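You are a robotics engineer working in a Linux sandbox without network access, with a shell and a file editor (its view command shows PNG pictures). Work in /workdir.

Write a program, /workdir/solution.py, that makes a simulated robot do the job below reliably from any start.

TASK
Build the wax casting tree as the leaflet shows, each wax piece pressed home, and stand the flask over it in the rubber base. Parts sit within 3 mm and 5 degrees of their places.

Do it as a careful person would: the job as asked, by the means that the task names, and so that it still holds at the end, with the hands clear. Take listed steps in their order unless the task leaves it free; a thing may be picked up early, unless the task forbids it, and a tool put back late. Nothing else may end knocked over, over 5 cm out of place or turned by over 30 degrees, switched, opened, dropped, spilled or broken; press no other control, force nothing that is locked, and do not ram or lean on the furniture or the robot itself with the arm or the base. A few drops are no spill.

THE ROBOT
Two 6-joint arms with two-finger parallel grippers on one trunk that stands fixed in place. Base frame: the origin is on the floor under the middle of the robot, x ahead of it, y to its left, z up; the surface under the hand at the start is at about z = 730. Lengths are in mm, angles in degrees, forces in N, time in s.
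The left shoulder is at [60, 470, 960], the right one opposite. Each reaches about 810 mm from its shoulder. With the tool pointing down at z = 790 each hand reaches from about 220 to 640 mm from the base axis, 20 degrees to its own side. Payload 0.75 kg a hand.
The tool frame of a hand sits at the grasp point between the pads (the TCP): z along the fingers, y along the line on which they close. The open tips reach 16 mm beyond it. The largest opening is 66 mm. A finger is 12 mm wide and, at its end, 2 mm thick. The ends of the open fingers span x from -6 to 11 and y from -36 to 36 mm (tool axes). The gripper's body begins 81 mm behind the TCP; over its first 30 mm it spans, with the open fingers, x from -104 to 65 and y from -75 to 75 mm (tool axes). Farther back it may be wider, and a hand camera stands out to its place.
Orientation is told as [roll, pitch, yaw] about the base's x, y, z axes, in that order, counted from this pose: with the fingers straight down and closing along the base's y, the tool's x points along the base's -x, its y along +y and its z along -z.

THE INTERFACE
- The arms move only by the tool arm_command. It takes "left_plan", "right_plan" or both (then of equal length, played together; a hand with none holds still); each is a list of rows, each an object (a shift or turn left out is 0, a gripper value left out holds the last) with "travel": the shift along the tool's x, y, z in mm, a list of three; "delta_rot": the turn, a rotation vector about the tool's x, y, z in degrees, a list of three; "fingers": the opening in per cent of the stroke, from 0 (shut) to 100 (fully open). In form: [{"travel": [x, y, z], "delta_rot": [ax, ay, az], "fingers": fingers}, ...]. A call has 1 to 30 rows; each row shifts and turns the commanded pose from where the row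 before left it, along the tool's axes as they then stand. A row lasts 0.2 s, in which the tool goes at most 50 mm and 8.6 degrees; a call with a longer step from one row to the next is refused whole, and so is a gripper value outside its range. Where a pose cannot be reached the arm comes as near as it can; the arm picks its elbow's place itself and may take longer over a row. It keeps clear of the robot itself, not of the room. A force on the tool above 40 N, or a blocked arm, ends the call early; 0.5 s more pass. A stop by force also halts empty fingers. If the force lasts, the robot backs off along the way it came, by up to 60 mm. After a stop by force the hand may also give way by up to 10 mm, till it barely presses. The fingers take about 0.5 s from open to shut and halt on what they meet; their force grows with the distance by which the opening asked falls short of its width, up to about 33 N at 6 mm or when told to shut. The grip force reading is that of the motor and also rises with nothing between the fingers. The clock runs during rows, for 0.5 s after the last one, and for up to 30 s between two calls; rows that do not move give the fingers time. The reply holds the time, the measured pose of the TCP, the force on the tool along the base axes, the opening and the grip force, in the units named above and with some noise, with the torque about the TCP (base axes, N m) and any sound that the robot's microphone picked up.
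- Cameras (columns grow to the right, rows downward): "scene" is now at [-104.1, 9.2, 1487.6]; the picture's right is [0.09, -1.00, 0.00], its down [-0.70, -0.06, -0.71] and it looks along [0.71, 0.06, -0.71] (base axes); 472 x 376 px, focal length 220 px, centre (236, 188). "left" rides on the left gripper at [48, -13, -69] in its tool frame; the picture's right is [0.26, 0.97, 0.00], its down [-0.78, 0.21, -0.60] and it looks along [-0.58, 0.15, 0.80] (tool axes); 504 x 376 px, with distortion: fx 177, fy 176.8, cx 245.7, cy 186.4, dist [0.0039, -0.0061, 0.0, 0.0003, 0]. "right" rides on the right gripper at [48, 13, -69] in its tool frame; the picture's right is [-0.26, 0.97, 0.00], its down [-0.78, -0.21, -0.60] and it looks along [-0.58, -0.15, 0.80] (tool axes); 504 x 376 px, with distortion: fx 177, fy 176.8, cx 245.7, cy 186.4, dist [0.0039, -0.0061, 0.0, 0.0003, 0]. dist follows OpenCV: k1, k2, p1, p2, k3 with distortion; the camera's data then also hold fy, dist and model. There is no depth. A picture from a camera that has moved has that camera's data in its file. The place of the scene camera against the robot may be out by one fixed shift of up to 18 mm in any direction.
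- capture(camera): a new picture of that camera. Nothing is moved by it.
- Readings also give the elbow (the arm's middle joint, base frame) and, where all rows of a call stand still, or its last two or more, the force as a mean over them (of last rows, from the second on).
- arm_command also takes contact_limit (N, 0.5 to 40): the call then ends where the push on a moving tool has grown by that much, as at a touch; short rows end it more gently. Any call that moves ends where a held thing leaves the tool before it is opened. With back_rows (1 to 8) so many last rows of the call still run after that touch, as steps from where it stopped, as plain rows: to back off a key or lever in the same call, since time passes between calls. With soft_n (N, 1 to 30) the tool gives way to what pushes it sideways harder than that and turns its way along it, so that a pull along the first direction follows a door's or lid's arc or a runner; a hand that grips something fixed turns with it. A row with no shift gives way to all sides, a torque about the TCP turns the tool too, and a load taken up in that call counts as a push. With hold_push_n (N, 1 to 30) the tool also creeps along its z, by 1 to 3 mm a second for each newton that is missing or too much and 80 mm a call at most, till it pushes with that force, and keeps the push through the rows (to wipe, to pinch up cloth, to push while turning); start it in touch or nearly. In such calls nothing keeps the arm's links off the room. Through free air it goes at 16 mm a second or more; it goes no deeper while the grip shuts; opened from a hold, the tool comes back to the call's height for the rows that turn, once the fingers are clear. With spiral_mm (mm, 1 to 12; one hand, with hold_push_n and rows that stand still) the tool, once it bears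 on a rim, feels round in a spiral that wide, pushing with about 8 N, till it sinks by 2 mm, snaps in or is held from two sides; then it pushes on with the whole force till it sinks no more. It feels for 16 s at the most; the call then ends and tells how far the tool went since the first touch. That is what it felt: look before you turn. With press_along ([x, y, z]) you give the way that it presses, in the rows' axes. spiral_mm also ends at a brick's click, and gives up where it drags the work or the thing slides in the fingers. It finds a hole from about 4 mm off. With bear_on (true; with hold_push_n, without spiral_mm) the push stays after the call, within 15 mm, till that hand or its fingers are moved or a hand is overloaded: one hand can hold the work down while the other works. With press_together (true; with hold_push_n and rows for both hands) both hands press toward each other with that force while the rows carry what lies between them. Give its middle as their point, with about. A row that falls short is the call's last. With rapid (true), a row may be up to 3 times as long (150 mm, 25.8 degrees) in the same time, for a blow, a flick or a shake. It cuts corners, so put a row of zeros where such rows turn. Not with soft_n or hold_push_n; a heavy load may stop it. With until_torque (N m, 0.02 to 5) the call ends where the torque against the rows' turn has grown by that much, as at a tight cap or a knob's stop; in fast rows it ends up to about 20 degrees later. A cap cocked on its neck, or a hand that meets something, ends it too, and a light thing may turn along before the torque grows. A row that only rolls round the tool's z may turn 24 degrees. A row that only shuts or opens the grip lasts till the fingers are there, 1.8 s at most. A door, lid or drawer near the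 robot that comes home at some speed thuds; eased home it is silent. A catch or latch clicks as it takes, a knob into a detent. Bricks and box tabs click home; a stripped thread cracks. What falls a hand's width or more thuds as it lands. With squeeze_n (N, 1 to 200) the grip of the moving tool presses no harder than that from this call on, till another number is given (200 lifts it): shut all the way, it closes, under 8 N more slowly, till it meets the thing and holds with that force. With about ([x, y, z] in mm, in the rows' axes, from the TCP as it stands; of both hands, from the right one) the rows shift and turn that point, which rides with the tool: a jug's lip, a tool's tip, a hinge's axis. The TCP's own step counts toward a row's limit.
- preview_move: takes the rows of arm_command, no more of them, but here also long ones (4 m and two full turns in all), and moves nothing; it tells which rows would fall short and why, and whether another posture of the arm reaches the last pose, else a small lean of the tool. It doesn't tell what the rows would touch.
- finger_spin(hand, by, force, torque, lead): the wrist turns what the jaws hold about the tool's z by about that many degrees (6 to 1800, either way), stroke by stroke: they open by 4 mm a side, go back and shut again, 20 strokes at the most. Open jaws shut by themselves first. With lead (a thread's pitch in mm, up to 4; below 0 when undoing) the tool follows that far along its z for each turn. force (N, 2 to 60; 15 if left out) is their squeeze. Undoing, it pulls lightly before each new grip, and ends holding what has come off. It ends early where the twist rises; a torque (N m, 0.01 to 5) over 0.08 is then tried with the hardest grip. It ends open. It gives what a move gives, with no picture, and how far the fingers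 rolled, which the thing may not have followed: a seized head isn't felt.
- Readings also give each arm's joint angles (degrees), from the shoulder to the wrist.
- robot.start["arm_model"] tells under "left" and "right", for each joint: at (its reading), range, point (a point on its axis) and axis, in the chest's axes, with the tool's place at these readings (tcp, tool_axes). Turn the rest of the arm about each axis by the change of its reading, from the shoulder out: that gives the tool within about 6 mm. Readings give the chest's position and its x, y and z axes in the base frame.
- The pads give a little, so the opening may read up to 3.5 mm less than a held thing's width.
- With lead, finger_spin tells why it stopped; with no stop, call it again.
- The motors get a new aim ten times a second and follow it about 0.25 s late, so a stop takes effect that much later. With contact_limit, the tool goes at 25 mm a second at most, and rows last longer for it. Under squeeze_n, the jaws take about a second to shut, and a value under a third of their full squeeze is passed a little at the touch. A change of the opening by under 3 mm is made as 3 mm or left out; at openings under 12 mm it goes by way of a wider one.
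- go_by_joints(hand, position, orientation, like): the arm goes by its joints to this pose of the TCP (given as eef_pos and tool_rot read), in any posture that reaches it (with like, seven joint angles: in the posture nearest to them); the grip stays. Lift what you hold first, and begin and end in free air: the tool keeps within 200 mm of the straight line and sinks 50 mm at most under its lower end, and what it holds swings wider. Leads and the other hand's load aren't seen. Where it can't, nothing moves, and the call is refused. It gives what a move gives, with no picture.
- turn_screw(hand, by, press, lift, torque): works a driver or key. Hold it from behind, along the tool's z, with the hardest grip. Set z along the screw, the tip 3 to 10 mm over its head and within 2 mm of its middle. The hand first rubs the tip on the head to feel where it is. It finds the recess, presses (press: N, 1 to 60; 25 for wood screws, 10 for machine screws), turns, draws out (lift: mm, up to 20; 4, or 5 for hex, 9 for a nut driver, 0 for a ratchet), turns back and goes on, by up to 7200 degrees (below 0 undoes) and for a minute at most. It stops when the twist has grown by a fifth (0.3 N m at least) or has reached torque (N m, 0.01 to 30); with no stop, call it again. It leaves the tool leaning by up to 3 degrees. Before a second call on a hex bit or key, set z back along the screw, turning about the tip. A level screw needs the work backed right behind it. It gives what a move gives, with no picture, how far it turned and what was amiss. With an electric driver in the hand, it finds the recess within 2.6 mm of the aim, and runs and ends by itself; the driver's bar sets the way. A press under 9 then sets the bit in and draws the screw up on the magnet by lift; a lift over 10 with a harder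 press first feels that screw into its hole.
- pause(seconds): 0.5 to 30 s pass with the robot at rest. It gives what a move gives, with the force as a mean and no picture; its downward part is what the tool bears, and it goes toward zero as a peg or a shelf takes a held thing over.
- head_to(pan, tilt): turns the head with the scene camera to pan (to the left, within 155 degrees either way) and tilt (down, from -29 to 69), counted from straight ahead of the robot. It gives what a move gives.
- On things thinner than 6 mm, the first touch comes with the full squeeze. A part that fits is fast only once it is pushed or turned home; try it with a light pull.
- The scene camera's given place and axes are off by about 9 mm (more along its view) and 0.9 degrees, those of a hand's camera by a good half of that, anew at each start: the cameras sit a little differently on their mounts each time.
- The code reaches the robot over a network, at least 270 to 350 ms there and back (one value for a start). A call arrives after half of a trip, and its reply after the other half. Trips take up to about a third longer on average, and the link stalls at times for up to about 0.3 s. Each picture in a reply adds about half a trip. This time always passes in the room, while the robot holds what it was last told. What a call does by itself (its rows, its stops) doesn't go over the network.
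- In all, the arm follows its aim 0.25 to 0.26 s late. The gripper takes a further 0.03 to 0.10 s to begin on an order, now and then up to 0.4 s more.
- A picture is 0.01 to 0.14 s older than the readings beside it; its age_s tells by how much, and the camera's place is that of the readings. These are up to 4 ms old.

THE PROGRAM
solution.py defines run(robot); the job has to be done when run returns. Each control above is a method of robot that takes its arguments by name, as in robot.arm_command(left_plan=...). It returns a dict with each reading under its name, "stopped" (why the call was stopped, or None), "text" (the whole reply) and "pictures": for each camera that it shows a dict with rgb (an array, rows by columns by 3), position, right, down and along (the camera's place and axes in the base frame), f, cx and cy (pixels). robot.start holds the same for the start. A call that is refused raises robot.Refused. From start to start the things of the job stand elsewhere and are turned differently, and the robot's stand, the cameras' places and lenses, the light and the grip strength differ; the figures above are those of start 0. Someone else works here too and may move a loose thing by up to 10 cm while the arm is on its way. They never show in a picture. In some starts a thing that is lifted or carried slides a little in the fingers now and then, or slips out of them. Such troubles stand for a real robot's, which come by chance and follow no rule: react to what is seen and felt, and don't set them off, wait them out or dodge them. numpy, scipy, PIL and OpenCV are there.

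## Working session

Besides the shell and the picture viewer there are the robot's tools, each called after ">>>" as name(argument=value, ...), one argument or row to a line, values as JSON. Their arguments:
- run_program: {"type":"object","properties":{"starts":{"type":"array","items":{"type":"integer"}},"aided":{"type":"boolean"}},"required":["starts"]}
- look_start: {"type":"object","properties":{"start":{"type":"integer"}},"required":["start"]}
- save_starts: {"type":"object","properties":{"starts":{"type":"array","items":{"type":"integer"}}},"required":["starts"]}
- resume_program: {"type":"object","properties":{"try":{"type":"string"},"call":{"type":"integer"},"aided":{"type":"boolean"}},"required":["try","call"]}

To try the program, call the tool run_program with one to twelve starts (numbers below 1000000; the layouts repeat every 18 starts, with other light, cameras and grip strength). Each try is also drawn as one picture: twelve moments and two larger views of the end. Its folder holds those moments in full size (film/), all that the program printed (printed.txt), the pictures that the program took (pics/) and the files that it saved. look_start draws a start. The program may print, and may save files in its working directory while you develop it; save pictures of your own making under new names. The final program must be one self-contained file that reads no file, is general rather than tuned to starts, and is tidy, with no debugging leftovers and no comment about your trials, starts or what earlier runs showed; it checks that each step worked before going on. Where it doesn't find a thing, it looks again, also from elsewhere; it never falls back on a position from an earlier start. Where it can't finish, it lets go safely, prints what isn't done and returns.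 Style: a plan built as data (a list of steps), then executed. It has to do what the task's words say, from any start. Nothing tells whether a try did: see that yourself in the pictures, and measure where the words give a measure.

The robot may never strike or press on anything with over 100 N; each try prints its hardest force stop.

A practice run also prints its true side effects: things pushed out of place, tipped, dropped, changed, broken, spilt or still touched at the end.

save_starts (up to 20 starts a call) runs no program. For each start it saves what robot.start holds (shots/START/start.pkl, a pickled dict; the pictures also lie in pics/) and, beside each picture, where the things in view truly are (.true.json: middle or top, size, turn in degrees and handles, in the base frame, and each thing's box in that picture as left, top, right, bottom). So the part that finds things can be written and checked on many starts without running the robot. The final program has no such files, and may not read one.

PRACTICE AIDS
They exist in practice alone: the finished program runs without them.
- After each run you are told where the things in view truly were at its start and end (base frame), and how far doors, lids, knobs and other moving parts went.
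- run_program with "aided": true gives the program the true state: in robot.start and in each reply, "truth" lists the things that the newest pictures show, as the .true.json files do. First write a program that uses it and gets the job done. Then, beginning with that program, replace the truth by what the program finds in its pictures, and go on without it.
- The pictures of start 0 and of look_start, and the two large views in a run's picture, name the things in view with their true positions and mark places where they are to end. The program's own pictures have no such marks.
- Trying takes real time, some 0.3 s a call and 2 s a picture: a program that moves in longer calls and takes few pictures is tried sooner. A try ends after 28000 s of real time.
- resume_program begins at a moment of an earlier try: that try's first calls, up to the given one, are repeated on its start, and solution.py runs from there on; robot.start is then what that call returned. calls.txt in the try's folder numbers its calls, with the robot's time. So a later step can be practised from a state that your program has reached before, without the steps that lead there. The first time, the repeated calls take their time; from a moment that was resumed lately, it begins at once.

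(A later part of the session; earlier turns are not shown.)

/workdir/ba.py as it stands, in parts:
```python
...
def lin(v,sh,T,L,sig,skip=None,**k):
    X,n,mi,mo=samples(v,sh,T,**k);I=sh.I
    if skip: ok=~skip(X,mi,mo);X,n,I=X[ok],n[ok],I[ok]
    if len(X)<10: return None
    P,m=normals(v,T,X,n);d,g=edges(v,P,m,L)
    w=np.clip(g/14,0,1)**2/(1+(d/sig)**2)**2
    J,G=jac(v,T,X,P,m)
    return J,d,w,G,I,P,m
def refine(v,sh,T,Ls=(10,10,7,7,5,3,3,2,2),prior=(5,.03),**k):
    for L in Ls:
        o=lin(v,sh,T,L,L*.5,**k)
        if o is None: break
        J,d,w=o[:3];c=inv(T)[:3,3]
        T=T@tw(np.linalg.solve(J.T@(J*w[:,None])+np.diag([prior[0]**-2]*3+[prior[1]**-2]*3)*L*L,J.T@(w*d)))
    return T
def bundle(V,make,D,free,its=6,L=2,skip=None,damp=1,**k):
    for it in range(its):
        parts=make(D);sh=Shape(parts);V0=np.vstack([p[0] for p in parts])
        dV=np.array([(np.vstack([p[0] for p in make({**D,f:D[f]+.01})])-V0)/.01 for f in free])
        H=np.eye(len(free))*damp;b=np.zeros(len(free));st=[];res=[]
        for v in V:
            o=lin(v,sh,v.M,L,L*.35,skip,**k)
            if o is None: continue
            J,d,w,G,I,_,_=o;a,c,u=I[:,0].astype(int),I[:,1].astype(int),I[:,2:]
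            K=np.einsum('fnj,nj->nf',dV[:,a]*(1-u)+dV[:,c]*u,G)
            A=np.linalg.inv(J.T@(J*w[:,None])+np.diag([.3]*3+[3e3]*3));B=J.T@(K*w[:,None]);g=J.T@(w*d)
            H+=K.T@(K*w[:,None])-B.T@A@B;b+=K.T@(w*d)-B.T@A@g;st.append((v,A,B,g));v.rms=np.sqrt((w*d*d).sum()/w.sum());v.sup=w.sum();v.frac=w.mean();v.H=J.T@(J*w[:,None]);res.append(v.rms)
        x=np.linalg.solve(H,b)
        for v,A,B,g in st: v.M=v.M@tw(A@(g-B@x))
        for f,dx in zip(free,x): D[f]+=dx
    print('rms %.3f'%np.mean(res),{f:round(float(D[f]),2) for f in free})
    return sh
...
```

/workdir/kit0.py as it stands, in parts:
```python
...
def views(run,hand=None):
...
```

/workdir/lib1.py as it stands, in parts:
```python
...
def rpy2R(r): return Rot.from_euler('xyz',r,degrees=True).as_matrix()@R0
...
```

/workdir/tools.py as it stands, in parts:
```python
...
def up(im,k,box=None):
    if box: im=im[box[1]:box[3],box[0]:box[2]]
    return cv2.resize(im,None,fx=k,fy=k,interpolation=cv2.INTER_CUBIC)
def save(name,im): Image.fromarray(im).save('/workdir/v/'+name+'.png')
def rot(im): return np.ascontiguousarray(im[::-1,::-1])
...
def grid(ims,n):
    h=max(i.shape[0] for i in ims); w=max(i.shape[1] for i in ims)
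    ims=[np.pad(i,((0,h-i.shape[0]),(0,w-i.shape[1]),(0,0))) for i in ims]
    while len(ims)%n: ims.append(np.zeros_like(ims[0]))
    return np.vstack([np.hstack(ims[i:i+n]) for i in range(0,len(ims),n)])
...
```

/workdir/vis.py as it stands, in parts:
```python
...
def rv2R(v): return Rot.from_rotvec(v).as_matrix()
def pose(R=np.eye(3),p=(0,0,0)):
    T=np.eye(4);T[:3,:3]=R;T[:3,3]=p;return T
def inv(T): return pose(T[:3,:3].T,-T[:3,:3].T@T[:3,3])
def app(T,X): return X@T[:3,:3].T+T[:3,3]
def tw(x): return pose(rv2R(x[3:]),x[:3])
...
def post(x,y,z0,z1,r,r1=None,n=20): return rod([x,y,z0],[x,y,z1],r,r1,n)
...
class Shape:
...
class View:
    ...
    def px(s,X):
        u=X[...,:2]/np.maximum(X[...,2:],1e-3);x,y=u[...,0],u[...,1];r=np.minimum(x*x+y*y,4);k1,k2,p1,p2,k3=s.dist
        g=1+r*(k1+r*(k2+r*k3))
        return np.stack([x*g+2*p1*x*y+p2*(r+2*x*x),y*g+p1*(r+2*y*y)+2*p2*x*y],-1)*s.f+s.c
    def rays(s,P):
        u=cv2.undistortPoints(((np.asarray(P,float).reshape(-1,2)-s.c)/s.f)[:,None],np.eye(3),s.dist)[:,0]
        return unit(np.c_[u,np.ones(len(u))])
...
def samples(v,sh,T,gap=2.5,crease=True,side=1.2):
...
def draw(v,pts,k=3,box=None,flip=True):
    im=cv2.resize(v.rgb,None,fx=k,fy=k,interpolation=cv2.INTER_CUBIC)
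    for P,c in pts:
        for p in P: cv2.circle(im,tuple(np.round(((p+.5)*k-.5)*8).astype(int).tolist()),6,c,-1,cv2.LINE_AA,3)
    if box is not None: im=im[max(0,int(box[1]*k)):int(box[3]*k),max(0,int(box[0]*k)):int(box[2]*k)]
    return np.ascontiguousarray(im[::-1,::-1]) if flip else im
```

View /workdir/v/a.png

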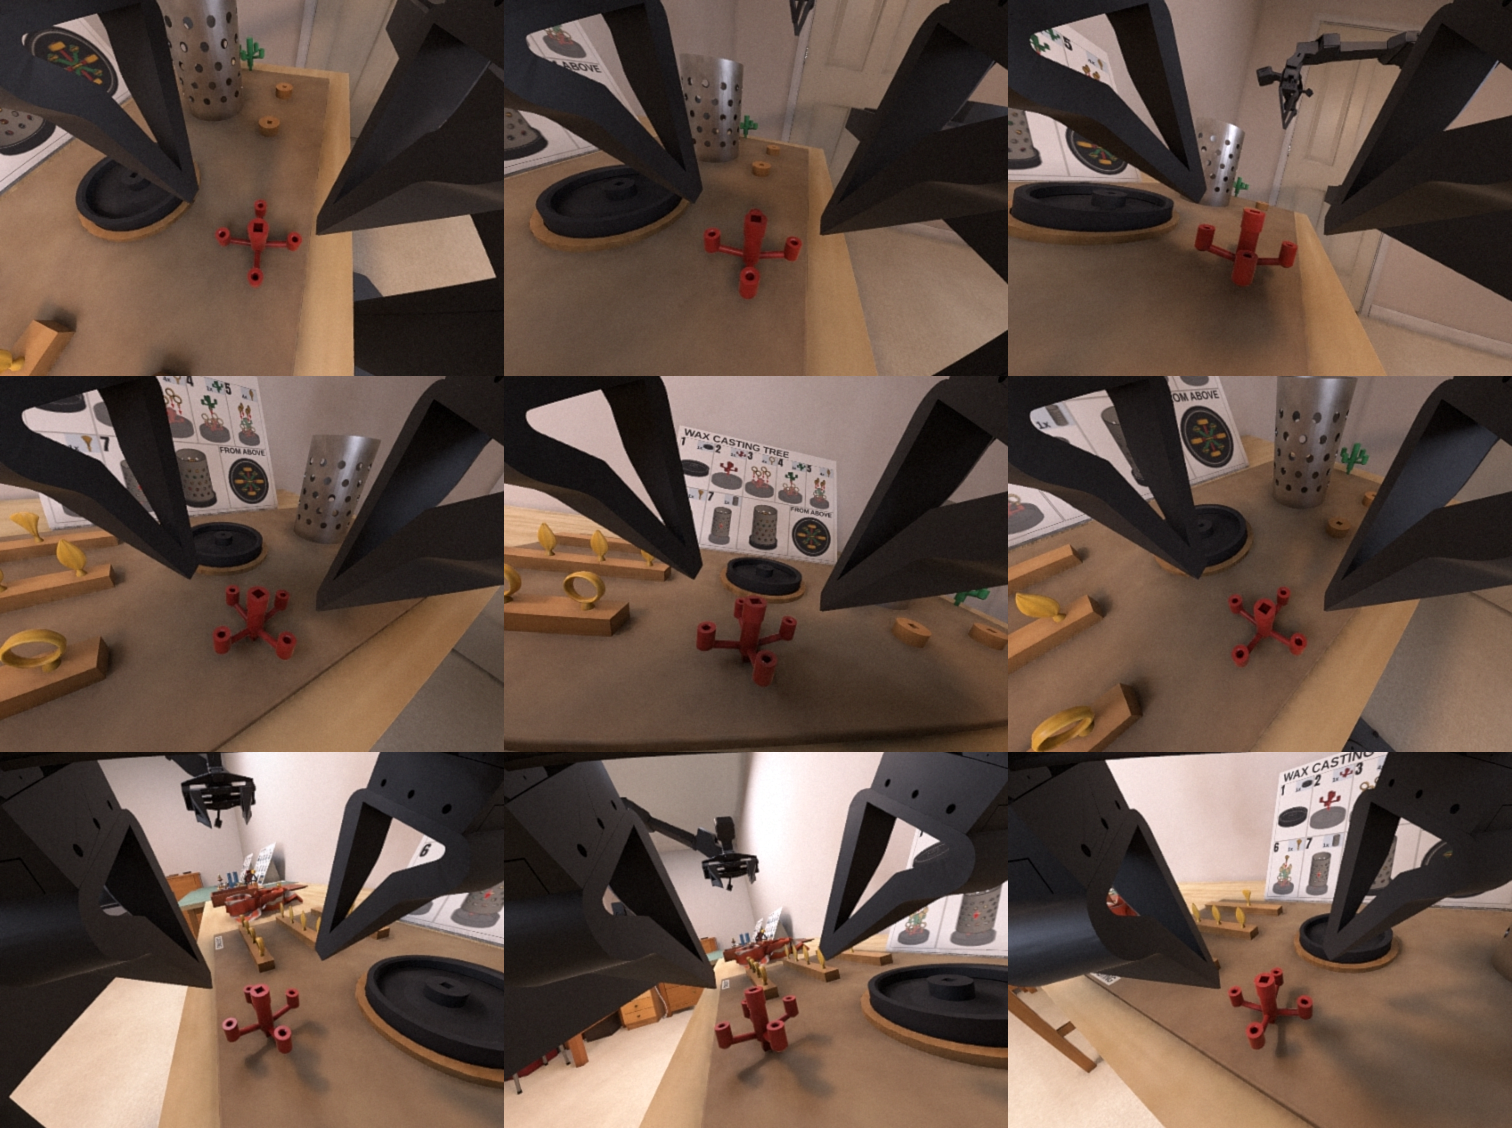

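```bash
cd /workdir && cat > t4.py <<'E'
from tools import *; from kit0 import *
V=views('008_start30')
def crop(v,c,k=5,r=50):
    P=v.px(app(inv(v.T),np.array([c],float)))[0].astype(int)
    im=np.pad(v.rgb,((200,200),(200,200),(0,0)))[P[1]-r+200:P[1]+r+200,P[0]-r+200:P[0]+r+200]
    im=(np.clip(im/np.percentile(im,99.5),0,1)**.7*255).astype(np.uint8)
    return rot(up(im,k))
save('a',grid([crop(V[i],[333,-1,765],4,62) for i in (7,8,10,35,36,37)],3))
save('b',grid([crop(V[i],[451,-351,768],4,62) for i in (40,41,42,43,44)],3))
E
python3 t4.py
```

```text
(no output)
```

View /workdir/v/a.png

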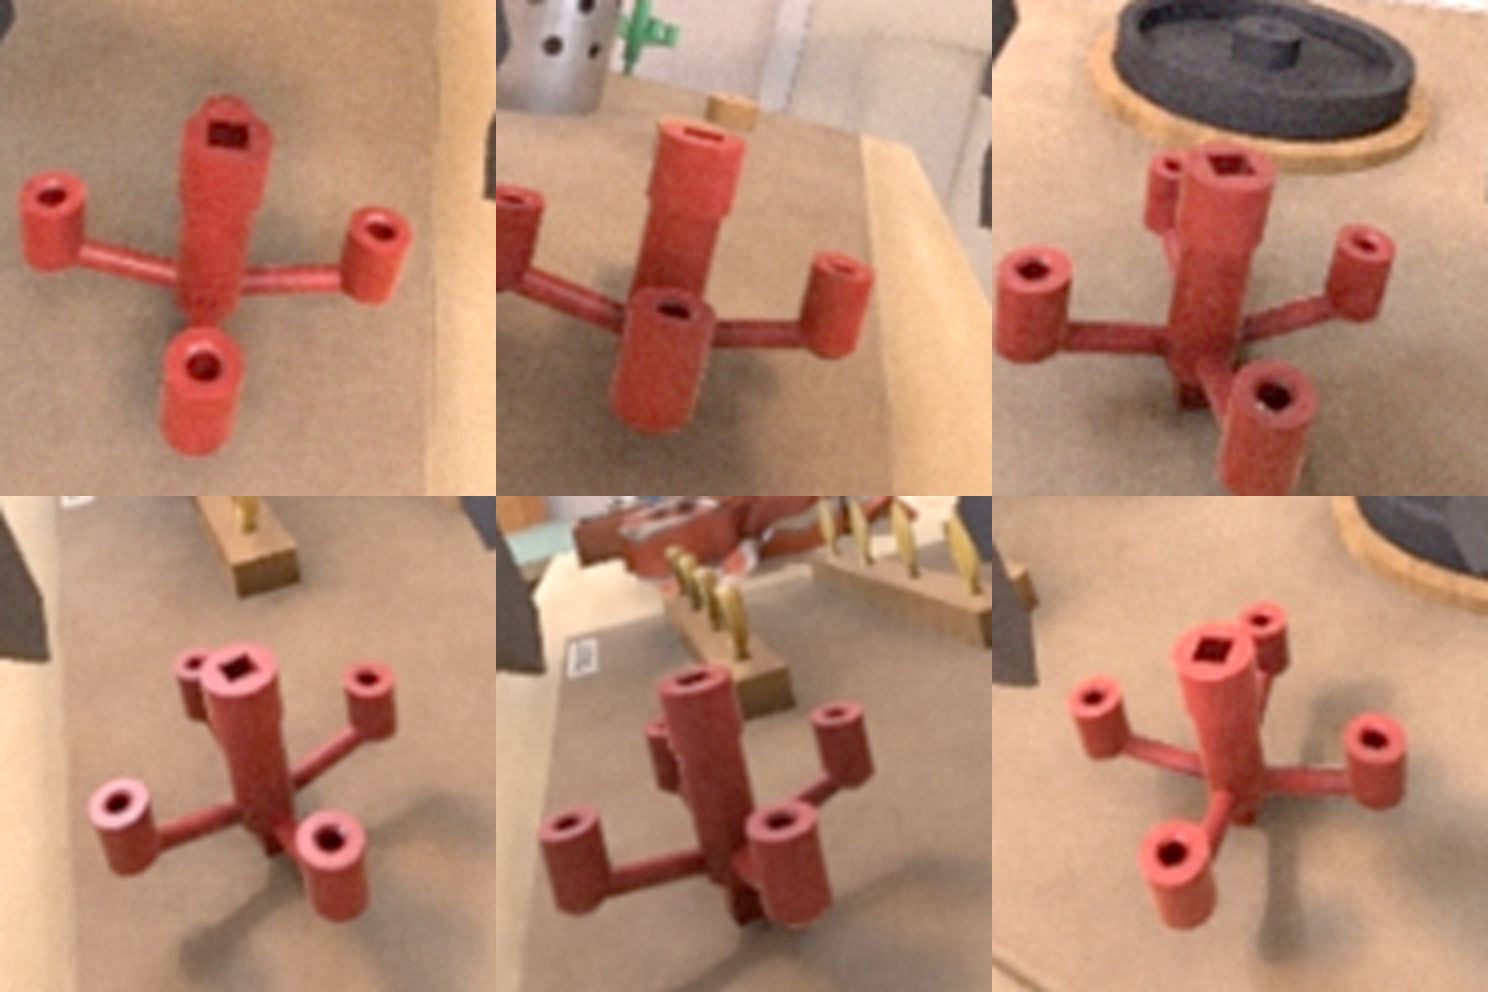

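View /workdir/v/b.png

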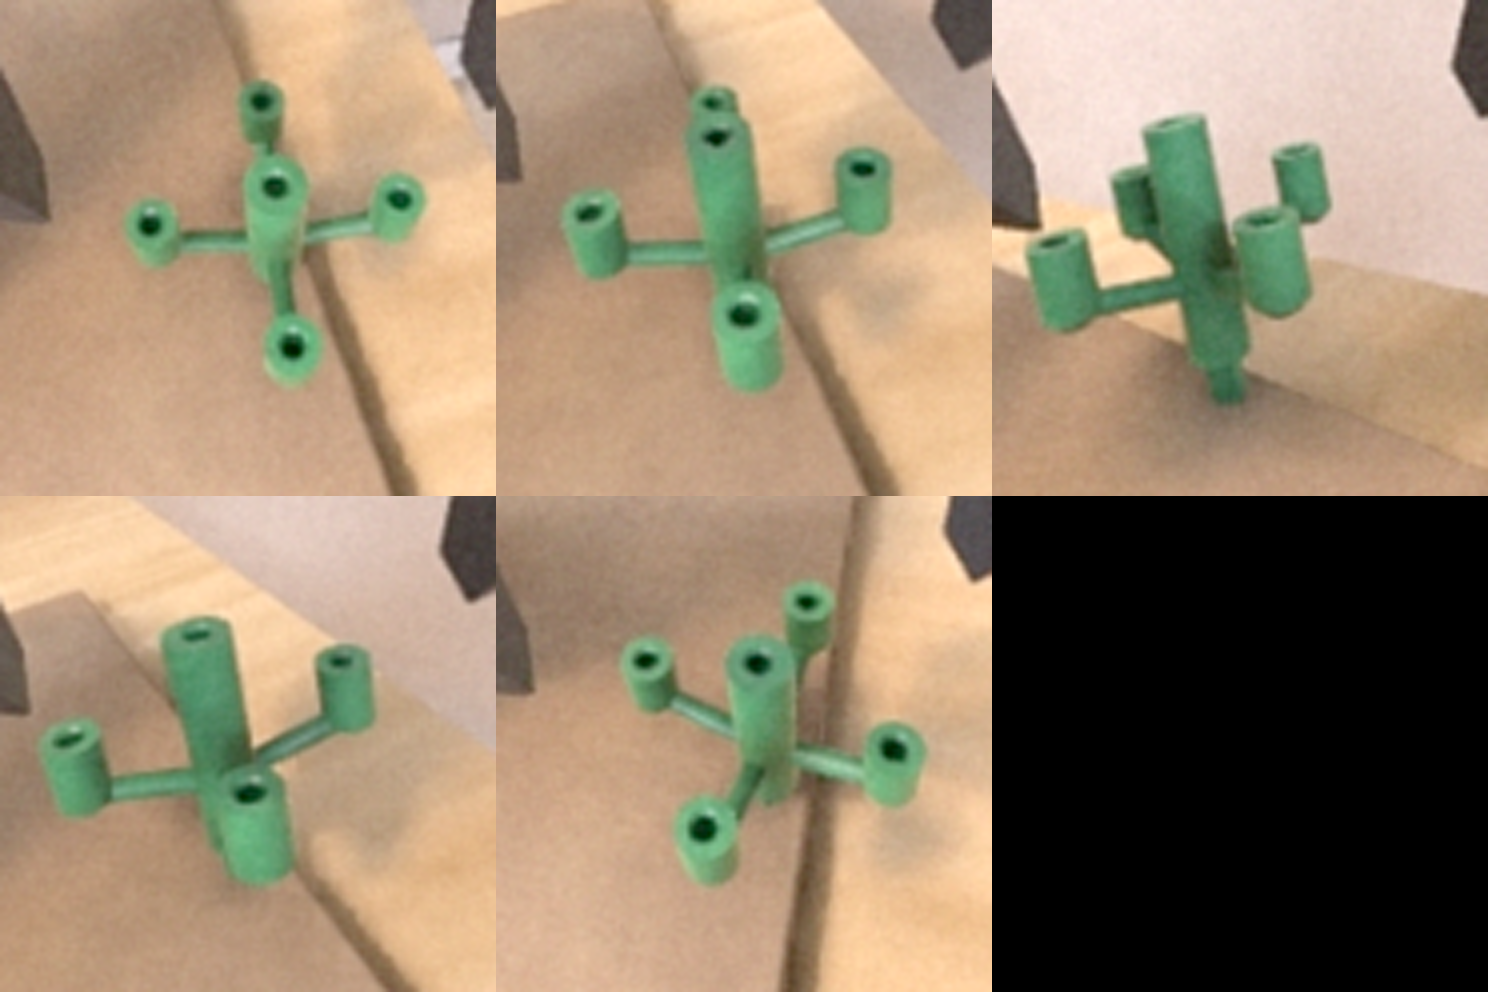

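```bash
cd /workdir && cat > t5.py <<'E'
from tools import *; from kit0 import *; from ba import *
import pickle
V=views('008_start30')
def tier(d,red):
    P=[(box([0,0,d['pl']/2],[d['pw'],d['pw'],d['pl']]),'w'),(post(0,0,d['pl'],d['top'],d['r']),'w')]
    if red: P+=[(post(0,0,d['sz'],d['top'],d['sr']),'w'),(box([0,0,d['top']],[d['hw'],d['hw'],.1]),'h')]
    else: P+=[(post(0,0,d['top'],d['top']+.05,d['hw']),'h')]
    for k in range(4):
        a=np.radians(90*k+(0 if red else 45));c=np.array([np.cos(a),np.sin(a),0]);x,y,_=d['R']*c
        P+=[(post(x,y,d['c0'],d['c1'],d['cr']),'w'),(post(x,y,d['c1'],d['c1']+.05,d['ch']),'h'),(rod([0,0,d['a0']],[x,y,d['a1']],d['ar'],n=10),'w')]
    return P
out={}
for red,idx,c,yaw,D in [(1,(6,7,8,9,10,11,35,36,37),[333,-1,739],-168,dict(pl=8,pw=5,top=45.5,r=5.5,sz=34,sr=6,hw=5.5,R=27.5,c0=19,c1=31,cr=4.5,ch=2.2,a0=15,a1=21,ar=2)),(0,(40,41,42,43,44),[451,-351,739],-56,dict(pl=8,pw=5,top=53.5,r=5,hw=2.2,R=26,c0=27,c1=39,cr=4.5,ch=2.2,a0=23,a1=29,ar=2))]:
    W=[V[i] for i in idx];sh=Shape(tier(D,red))
    for v in W:
        T=inv(v.T)@pose(rv2R([0,0,np.radians(yaw)]),c)
        im=v.im;m=(im[...,0]>2*im[...,1])&(im[...,0]>50)&(im[...,1]<1.3*im[...,2]) if red else im[...,1]>1.1*im[...,0]
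        P=v.px(app(T,np.array([[0,0,28.]])))[0];yy,xx=np.nonzero(m);k=np.hypot(xx-P[0],yy-P[1])<70
        Q=np.array([xx[k].mean(),yy[k].mean()]);z=app(T,np.array([[0,0,28.]]))[0]
        T[:3,3]+=v.rays(Q)[0]*np.linalg.norm(z)-z
        v.M=refine(v,sh,T,crease=False,gap=1.5)
    free=[k for k in D if k!='top']
    for L in(3,2,2): sh=bundle(W,lambda d:tier(d,red),D,free,L=L,crease=False,gap=1.5)
    ims=[]
    for v in W:
        X=samples(v,sh,v.M,1.5,False)[0];P=v.px(app(v.M,X));c0=P.mean(0)
        ims.append(draw(v,[(P,(255,255,0))],4,np.r_[c0-62,c0+62]));print(round(v.rms,2),round(v.frac,2),(v.T@v.M)[:3,3].round(1))
    save('ab'[1-red],grid(ims[:6],3))
E
python3 t5.py
```

```text
rms 0.457 {'pl': 9.62, 'pw': 4.16, 'r': 5.81, 'sz': 35.24, 'sr': 6.77, 'hw': 4.16, 'R': 27.19, 'c0': 19.29, 'c1': 31.44, 'cr': 5.1, 'ch': 2.14, 'a0': 14.59, 'a1': 19.74, 'ar': 2.1}
rms 0.299 {'pl': 10.32, 'pw': 4.33, 'r': 5.88, 'sz': 36.23, 'sr': 6.96, 'hw': 3.31, 'R': 27.32, 'c0': 18.99, 'c1': 31.39, 'cr': 5.2, 'ch': 2.2, 'a0': 14.02, 'a1': 19.33, 'ar': 2.26}
rms 0.289 {'pl': 10.77, 'pw': 4.59, 'r': 5.93, 'sz': 36.35, 'sr': 7.01, 'hw': 2.94, 'R': 27.45, 'c0': 18.75, 'c1': 31.28, 'cr': 5.22, 'ch': 2.26, 'a0': 13.73, 'a1': 19.09, 'ar': 2.28}
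0.31 0.56 [333.5  -5.6 737.5]
0.28 0.57 [339.1  -1.5 739.8]
0.24 0.67 [343.1   7.8 736.4]
0.29 0.53 [ 3.331e+02 -4.000e-01  7.387e+02]
0.25 0.63 [327.7   3.6 735.4]
0.29 0.56 [333.5  -3.3 737.8]
0.35 0.46 [337.2   9.9 723.8]
0.31 0.59 [328.6   8.8 725.7]
0.28 0.63 [341.3   5.8 729.3]
rms 0.306 {'pl': 9.11, 'pw': 5.62, 'r': 5.96, 'hw': 2.13, 'R': 25.2, 'c0': 27.73, 'c1': 40.25, 'cr': 5.08, 'ch': 2.14, 'a0': 23.17, 'a1': 28.37, 'ar': 2.35}
rms 0.240 {'pl': 9.22, 'pw': 5.63, 'r': 5.93, 'hw': 2.12, 'R': 25.15, 'c0': 27.95, 'c1': 40.33, 'cr': 5.1, 'ch': 2.15, 'a0': 23.13, 'a1': 28.49, 'ar': 2.37}
rms 0.240 {'pl': 9.31, 'pw': 5.61, 'r': 5.93, 'hw': 2.13, 'R': 25.13, 'c0': 27.98, 'c1': 40.35, 'cr': 5.1, 'ch': 2.15, 'a0': 23.15, 'a1': 28.51, 'ar': 2.36}
0.23 0.75 [ 457.1 -360.7  729.3]
0.25 0.72 [ 459.4 -352.   733.7]
0.23 0.71 [ 457.7 -347.6  737.7]
0.21 0.77 [ 456.8 -348.2  734.7]
0.28 0.64 [ 459.8 -355.1  730.6]
```

View /workdir/v/a.png

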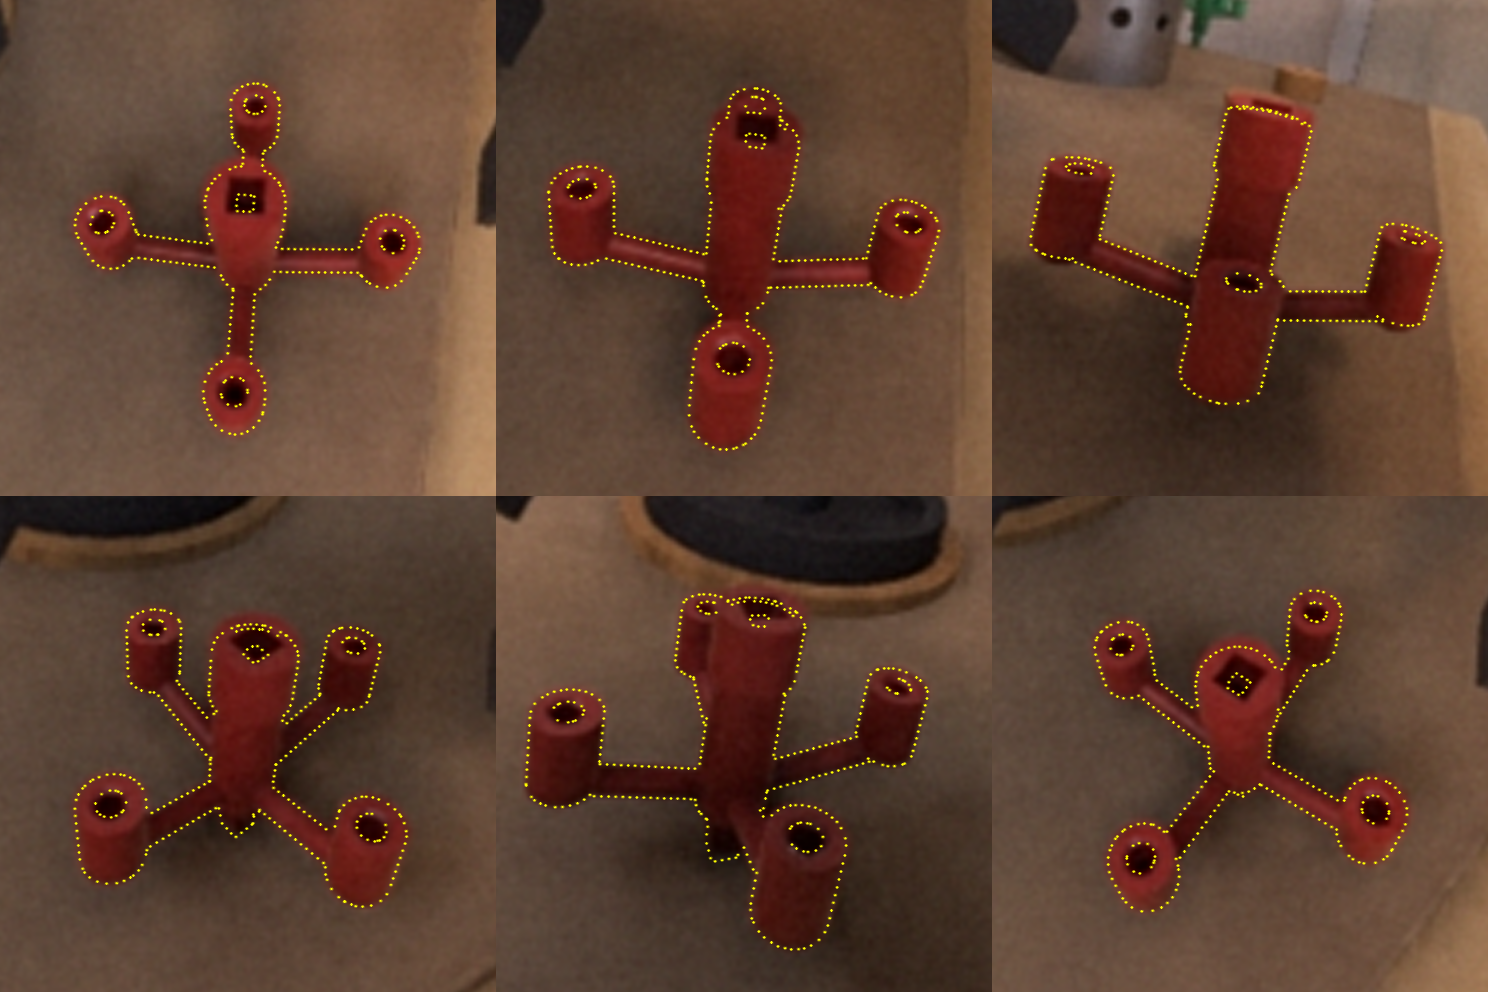

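```bash
cd /workdir && sed -i "s/dict(pl=8,pw=5,top=45.5,r=5.5,sz=34,sr=6,hw=5.5,R=27.5,c0=19,c1=31,cr=4.5,ch=2.2,a0=15,a1=21,ar=2)/dict(pl=9,pw=5.6,top=45.5,r=6,sz=34,sr=7,hw=6,R=27,c0=16.5,c1=29,cr=5,ch=2.2,a0=12,a1=17,ar=2.3)/; s/if k!='top'/if k not in('top','R')/; s/R=26,c0=27/R=25,c0=27/" t5.py && python3 t5.py
```

```text
rms 0.367 {'pl': 9.44, 'pw': 4.93, 'r': 5.83, 'sz': 34.33, 'sr': 6.94, 'hw': 6.19, 'c0': 16.83, 'c1': 29.12, 'cr': 5.13, 'ch': 2.15, 'a0': 11.97, 'a1': 17.18, 'ar': 2.13}
rms 0.270 {'pl': 9.21, 'pw': 5.06, 'r': 5.85, 'sz': 34.11, 'sr': 6.92, 'hw': 6.19, 'c0': 16.84, 'c1': 29.22, 'cr': 5.13, 'ch': 2.19, 'a0': 11.89, 'a1': 17.26, 'ar': 2.24}
rms 0.266 {'pl': 9.23, 'pw': 5.08, 'r': 5.85, 'sz': 34.12, 'sr': 6.92, 'hw': 6.19, 'c0': 16.83, 'c1': 29.24, 'cr': 5.13, 'ch': 2.22, 'a0': 11.9, 'a1': 17.28, 'ar': 2.25}
0.27 0.65 [333.3  -4.3 742.1]
0.24 0.65 [3.387e+02 2.000e-01 7.435e+02]
0.23 0.69 [342.7   9.4 739. ]
0.26 0.59 [3.319e+02 5.000e-01 7.425e+02]
0.24 0.64 [326.2   3.9 738.6]
0.26 0.63 [332.8  -2.2 742.2]
0.35 0.32 [336.7   7.4 721.3]
0.28 0.64 [328.6   6.8 729.1]
0.25 0.7 [340.    4.9 733. ]
rms 0.309 {'pl': 9.23, 'pw': 5.46, 'r': 5.91, 'hw': 2.13, 'c0': 27.84, 'c1': 40.26, 'cr': 5.05, 'ch': 2.12, 'a0': 23.24, 'a1': 28.46, 'ar': 2.34}
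rms 0.243 {'pl': 9.4, 'pw': 5.49, 'r': 5.9, 'hw': 2.11, 'c0': 28.05, 'c1': 40.37, 'cr': 5.08, 'ch': 2.15, 'a0': 23.24, 'a1': 28.56, 'ar': 2.36}
rms 0.241 {'pl': 9.37, 'pw': 5.49, 'r': 5.9, 'hw': 2.12, 'c0': 28.05, 'c1': 40.38, 'cr': 5.07, 'ch': 2.14, 'a0': 23.22, 'a1': 28.59, 'ar': 2.35}
0.24 0.73 [ 456.9 -360.7  730. ]
0.24 0.72 [ 459.  -351.9  734.1]
0.23 0.69 [ 457.3 -347.3  737.9]
0.21 0.78 [ 456.4 -348.   735.1]
0.28 0.63 [ 459.4 -355.2  731.2]
```

View /workdir/v/a.png

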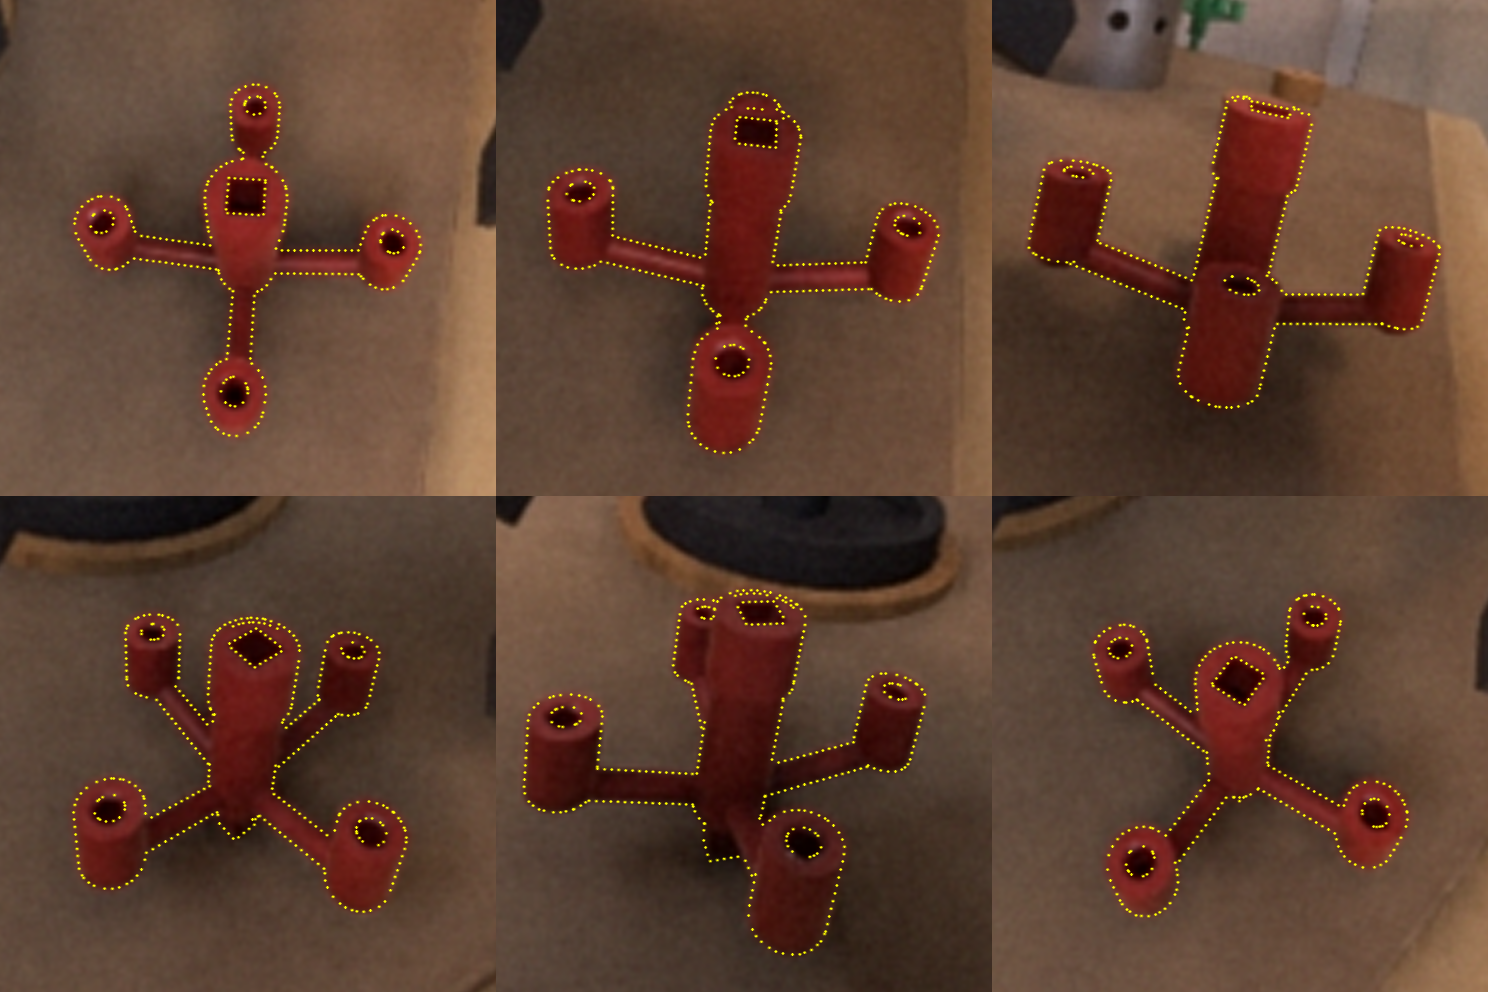

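```bash
cd /workdir && cat > t4.py <<'E'
from tools import *; from kit0 import *
V=views('008_start30')
def crop(v,c,k=5,r=50):
    P=v.px(app(inv(v.T),np.array([c],float)))[0].astype(int)
    im=np.pad(v.rgb,((200,200),(200,200),(0,0)))[P[1]-r+200:P[1]+r+200,P[0]-r+200:P[0]+r+200]
    im=(np.clip(im/np.percentile(im,99.5),0,1)**.8*255).astype(np.uint8)
    return rot(up(im,k))
ims=[crop(V[i],[360,260,768],3,50) for i in range(12,17)]+[crop(V[i],[450,260,770],3,50) for i in (17,18,19,20,20)]+[crop(V[i],[540,160,770],3,50) for i in range(21,26)]
save('a',grid(ims,5))
save('b',grid([rot((255*(V[i].rgb/255)**.55).astype(np.uint8)) for i in (53,55,57,59,52,58)],3))
print([(i,V[i].cam,V[i].read[V[i].cam+'_finger_gap']) for i in range(52,60)])
E
python3 t4.py
```

```text
[(52, 'right', 65.9), (53, 'left', 65.9), (54, 'right', 33.0), (55, 'left', 33.0), (56, 'right', 13.1), (57, 'left', 13.1), (58, 'right', 0.0), (59, 'left', 0.0)]
```

View /workdir/v/a.png

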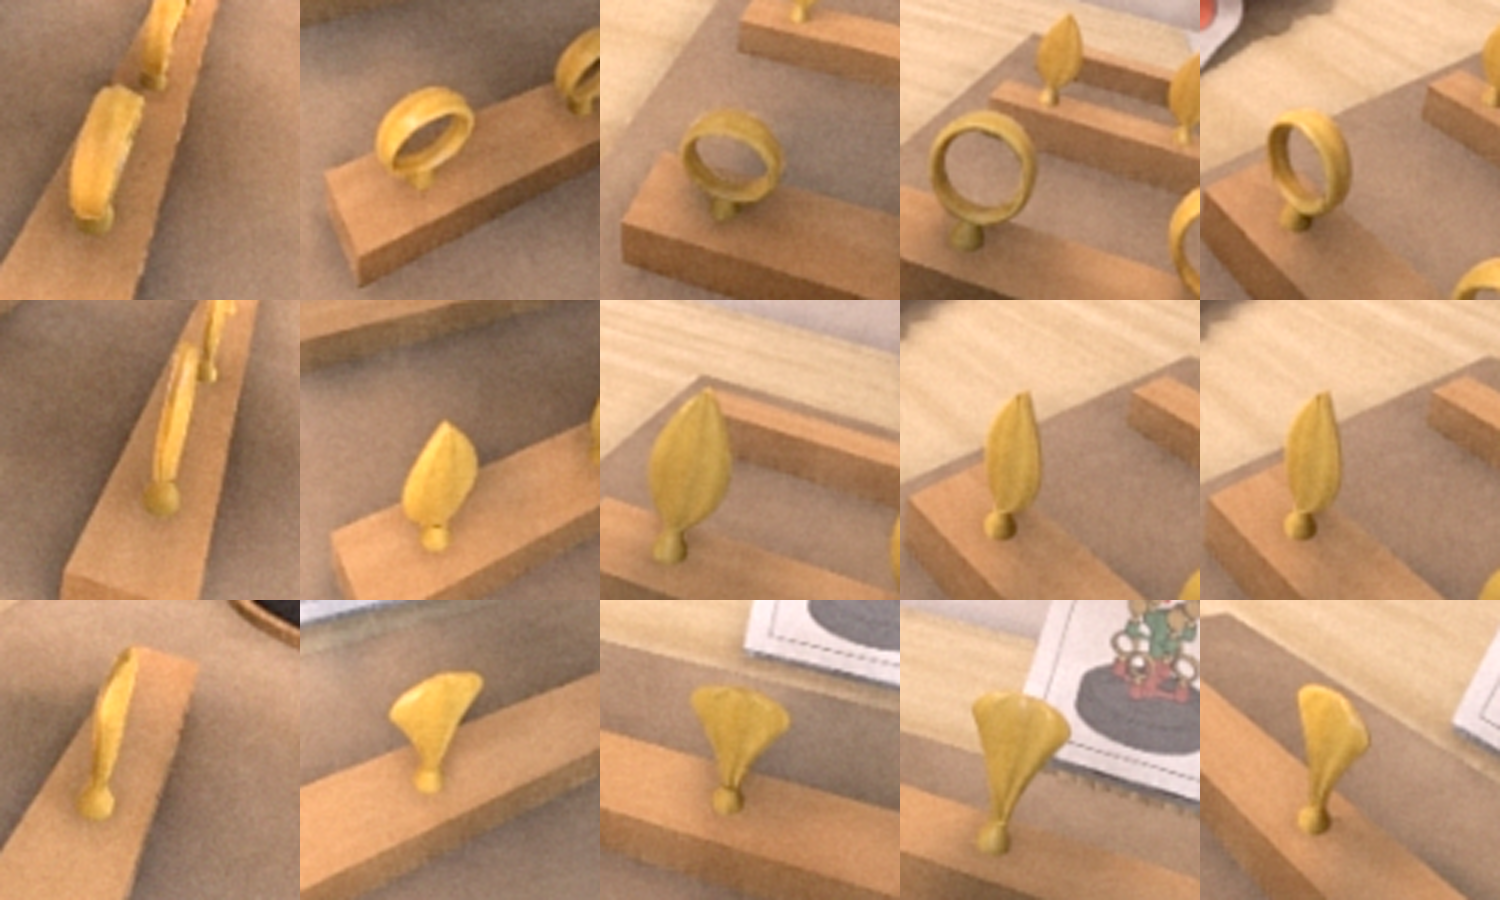

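View /workdir/v/b.png

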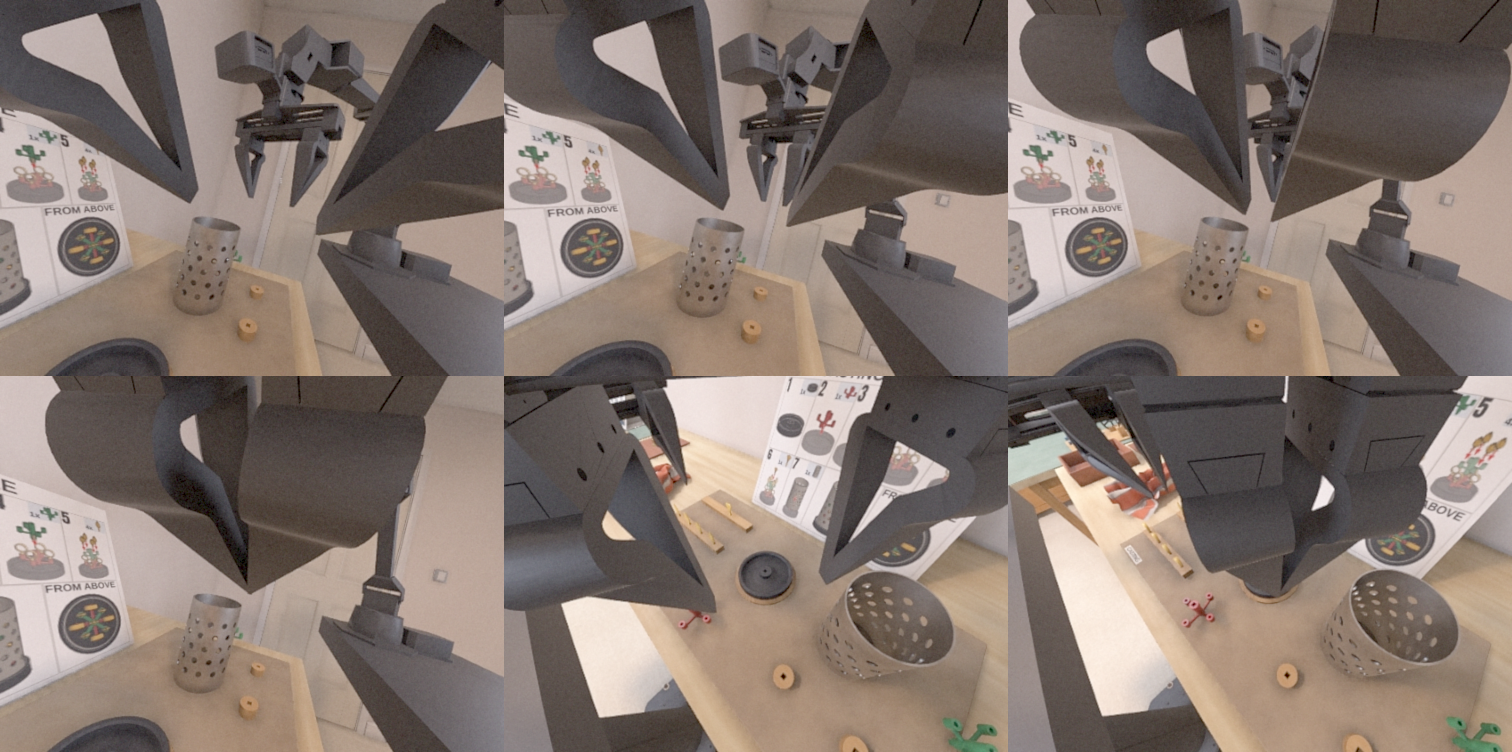

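```bash
cd /workdir && cat > t4.py <<'E'
from tools import *; from kit0 import *
V=views('008_start30')
print([(i,V[i].cam,V[i].tag,V[i].read.get('right_finger_gap')) for i in range(60,70)])
ims=[]
for i in (61,63,65,67,69):
    v=V[i];im=rot((255*(v.rgb/255)**.5).astype(np.uint8));ims.append(up(im,2,(130,0,400,250)))
save('a',grid(ims,3))
E
python3 t4.py
```

```text
[(60, 'right', 'pic fing', 6.1), (61, 'left', 'pic other', 6.1), (62, 'right', 'pic fing', 6.1), (63, 'left', 'pic other', 6.1), (64, 'right', 'pic fing', 6.1), (65, 'left', 'pic other', 6.1), (66, 'right', 'pic fing', 6.1), (67, 'left', 'pic other', 6.1), (68, 'right', 'pic fing', 6.1), (69, 'left', 'pic other', 6.1)]
```

View /workdir/v/a.png

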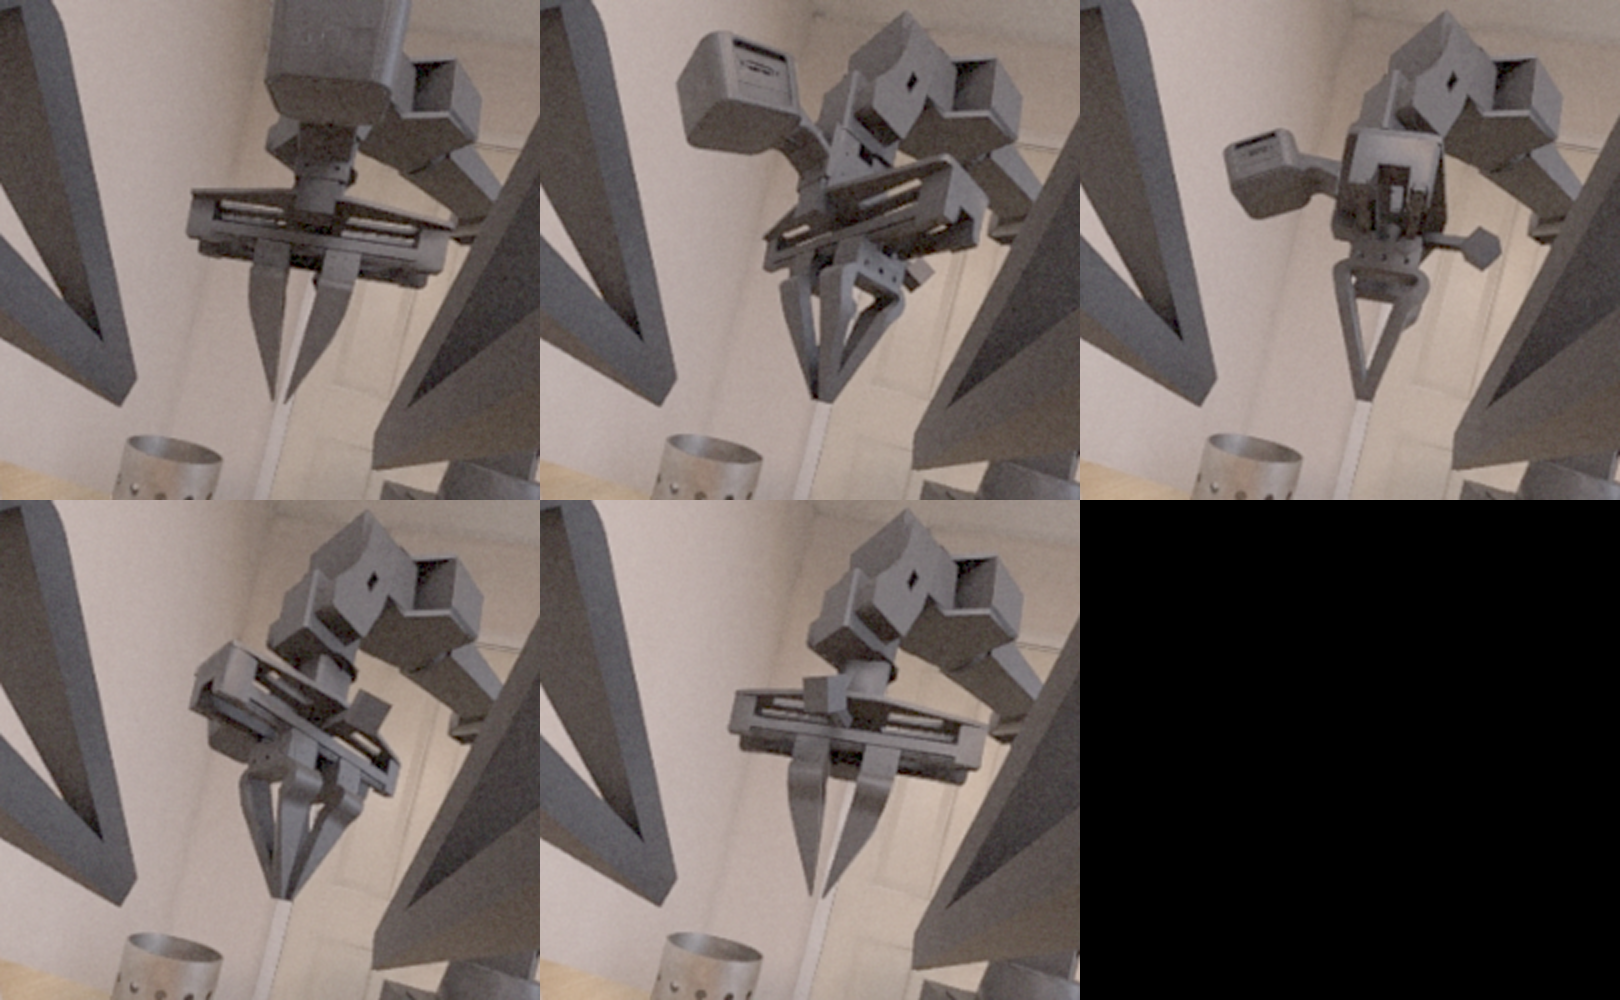

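```bash
cd /workdir && cat >> ba.py <<'E'
def bundle2(V,make,D,free,its=6,L=2,skip=None,damp=.3,pp=(.3,3e3),**k):
    # views with the same .grp share .M ; make(D,v)
    G_=sorted({v.grp for v in V});nf=len(free);n=nf+6*len(G_)
    for it in range(its):
        H=np.diag([damp]*nf+([pp[0]]*3+[pp[1]]*3)*len(G_));b=np.zeros(n);res=[]
        for v in V:
            parts=make(D,v);v.sh=sh=Shape(parts);V0=np.vstack([p[0] for p in parts])
            dV=np.array([(np.vstack([p[0] for p in make({**D,f:D[f]+.01},v)])-V0)/.01 for f in free]).reshape(nf,-1,3) if nf else np.zeros((0,len(V0),3))
            o=lin(v,sh,v.M,L,L*.35,skip,**k)
            if o is None: continue
            J,d,w,G,I,_,_=o;a,c,u=I[:,0].astype(int),I[:,1].astype(int),I[:,2:]
            K=np.zeros((len(d),n));K[:,:nf]=np.einsum('fnj,nj->nf',dV[:,a]*(1-u)+dV[:,c]*u,G);g=nf+6*G_.index(v.grp);K[:,g:g+6]=J
            H+=K.T@(K*w[:,None]);b+=K.T@(w*d);v.rms=np.sqrt((w*d*d).sum()/w.sum());v.frac=w.mean();res.append(v.rms)
        x=np.linalg.solve(H,b)
        for v in V: g=nf+6*G_.index(v.grp);v.M=v.M@tw(x[g:g+6])
        for f,dx in zip(free,x): D[f]+=dx
    print('rms %.3f'%np.mean(res),{f:round(float(D[f]),2) for f in free})
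E
cat > t6.py <<'E'
from tools import *; from kit0 import *; from ba import *; from lib1 import rpy2R
V=views('008_start30')
def toolT(r,h): return pose(rpy2R(r[h+'_tool_rot']),r[h+'_eef_pos'])
# triangulate finger tip corners by hand: draw grid of projected rays
def fing(d,v):
    P=[]
    for s in(-1,1):
        pts=[]
        for z,w,t in((16,d['w0'],d['t0']),(-15,d['w1'],d['t1']),(-35,d['w2'],d['t2']),(-55,d['w3'],d['t3'])):
            pts.append([[d['xc']+i*w,s*(v.gap/2+d['g']+j*t),z] for i in(-1,1) for j in(0,1)])
        for a,b in zip(pts,pts[1:]): P.append((np.array(a+b,float),'f'))
    return P
D=dict(xc=0,g=0,w0=4.5,t0=2,w1=13,t1=12,w2=18.5,t2=17,w3=23,t3=19)
W=[]
for i in list(range(52,60))+[61,63,65,67,69]:
    v=V[i];h=v.cam if i<60 else 'right'
    r=v.read if i<60 else V[i-1].read
    v.gap=r[h+'_finger_gap'];v.grp=v.cam if i<60 else str(i);v.M=inv(v.T)@toolT(r,h);W.append(v)
    v.im=255*(v.im/255)**.6;v.rgb=(255*(v.rgb/255)**.55).astype(np.uint8)
import pickle
if __name__=='__main__':
  ims=[]
  for v in W:
    X=samples(v,Shape(fing(D,v)),v.M,2.5,False)[0];ims.append(draw(v,[(v.px(app(v.M,X)),(255,255,0))],1))
  save('a',grid(ims[:9],3))
E
python3 t6.py
```

```text
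(no output)
```

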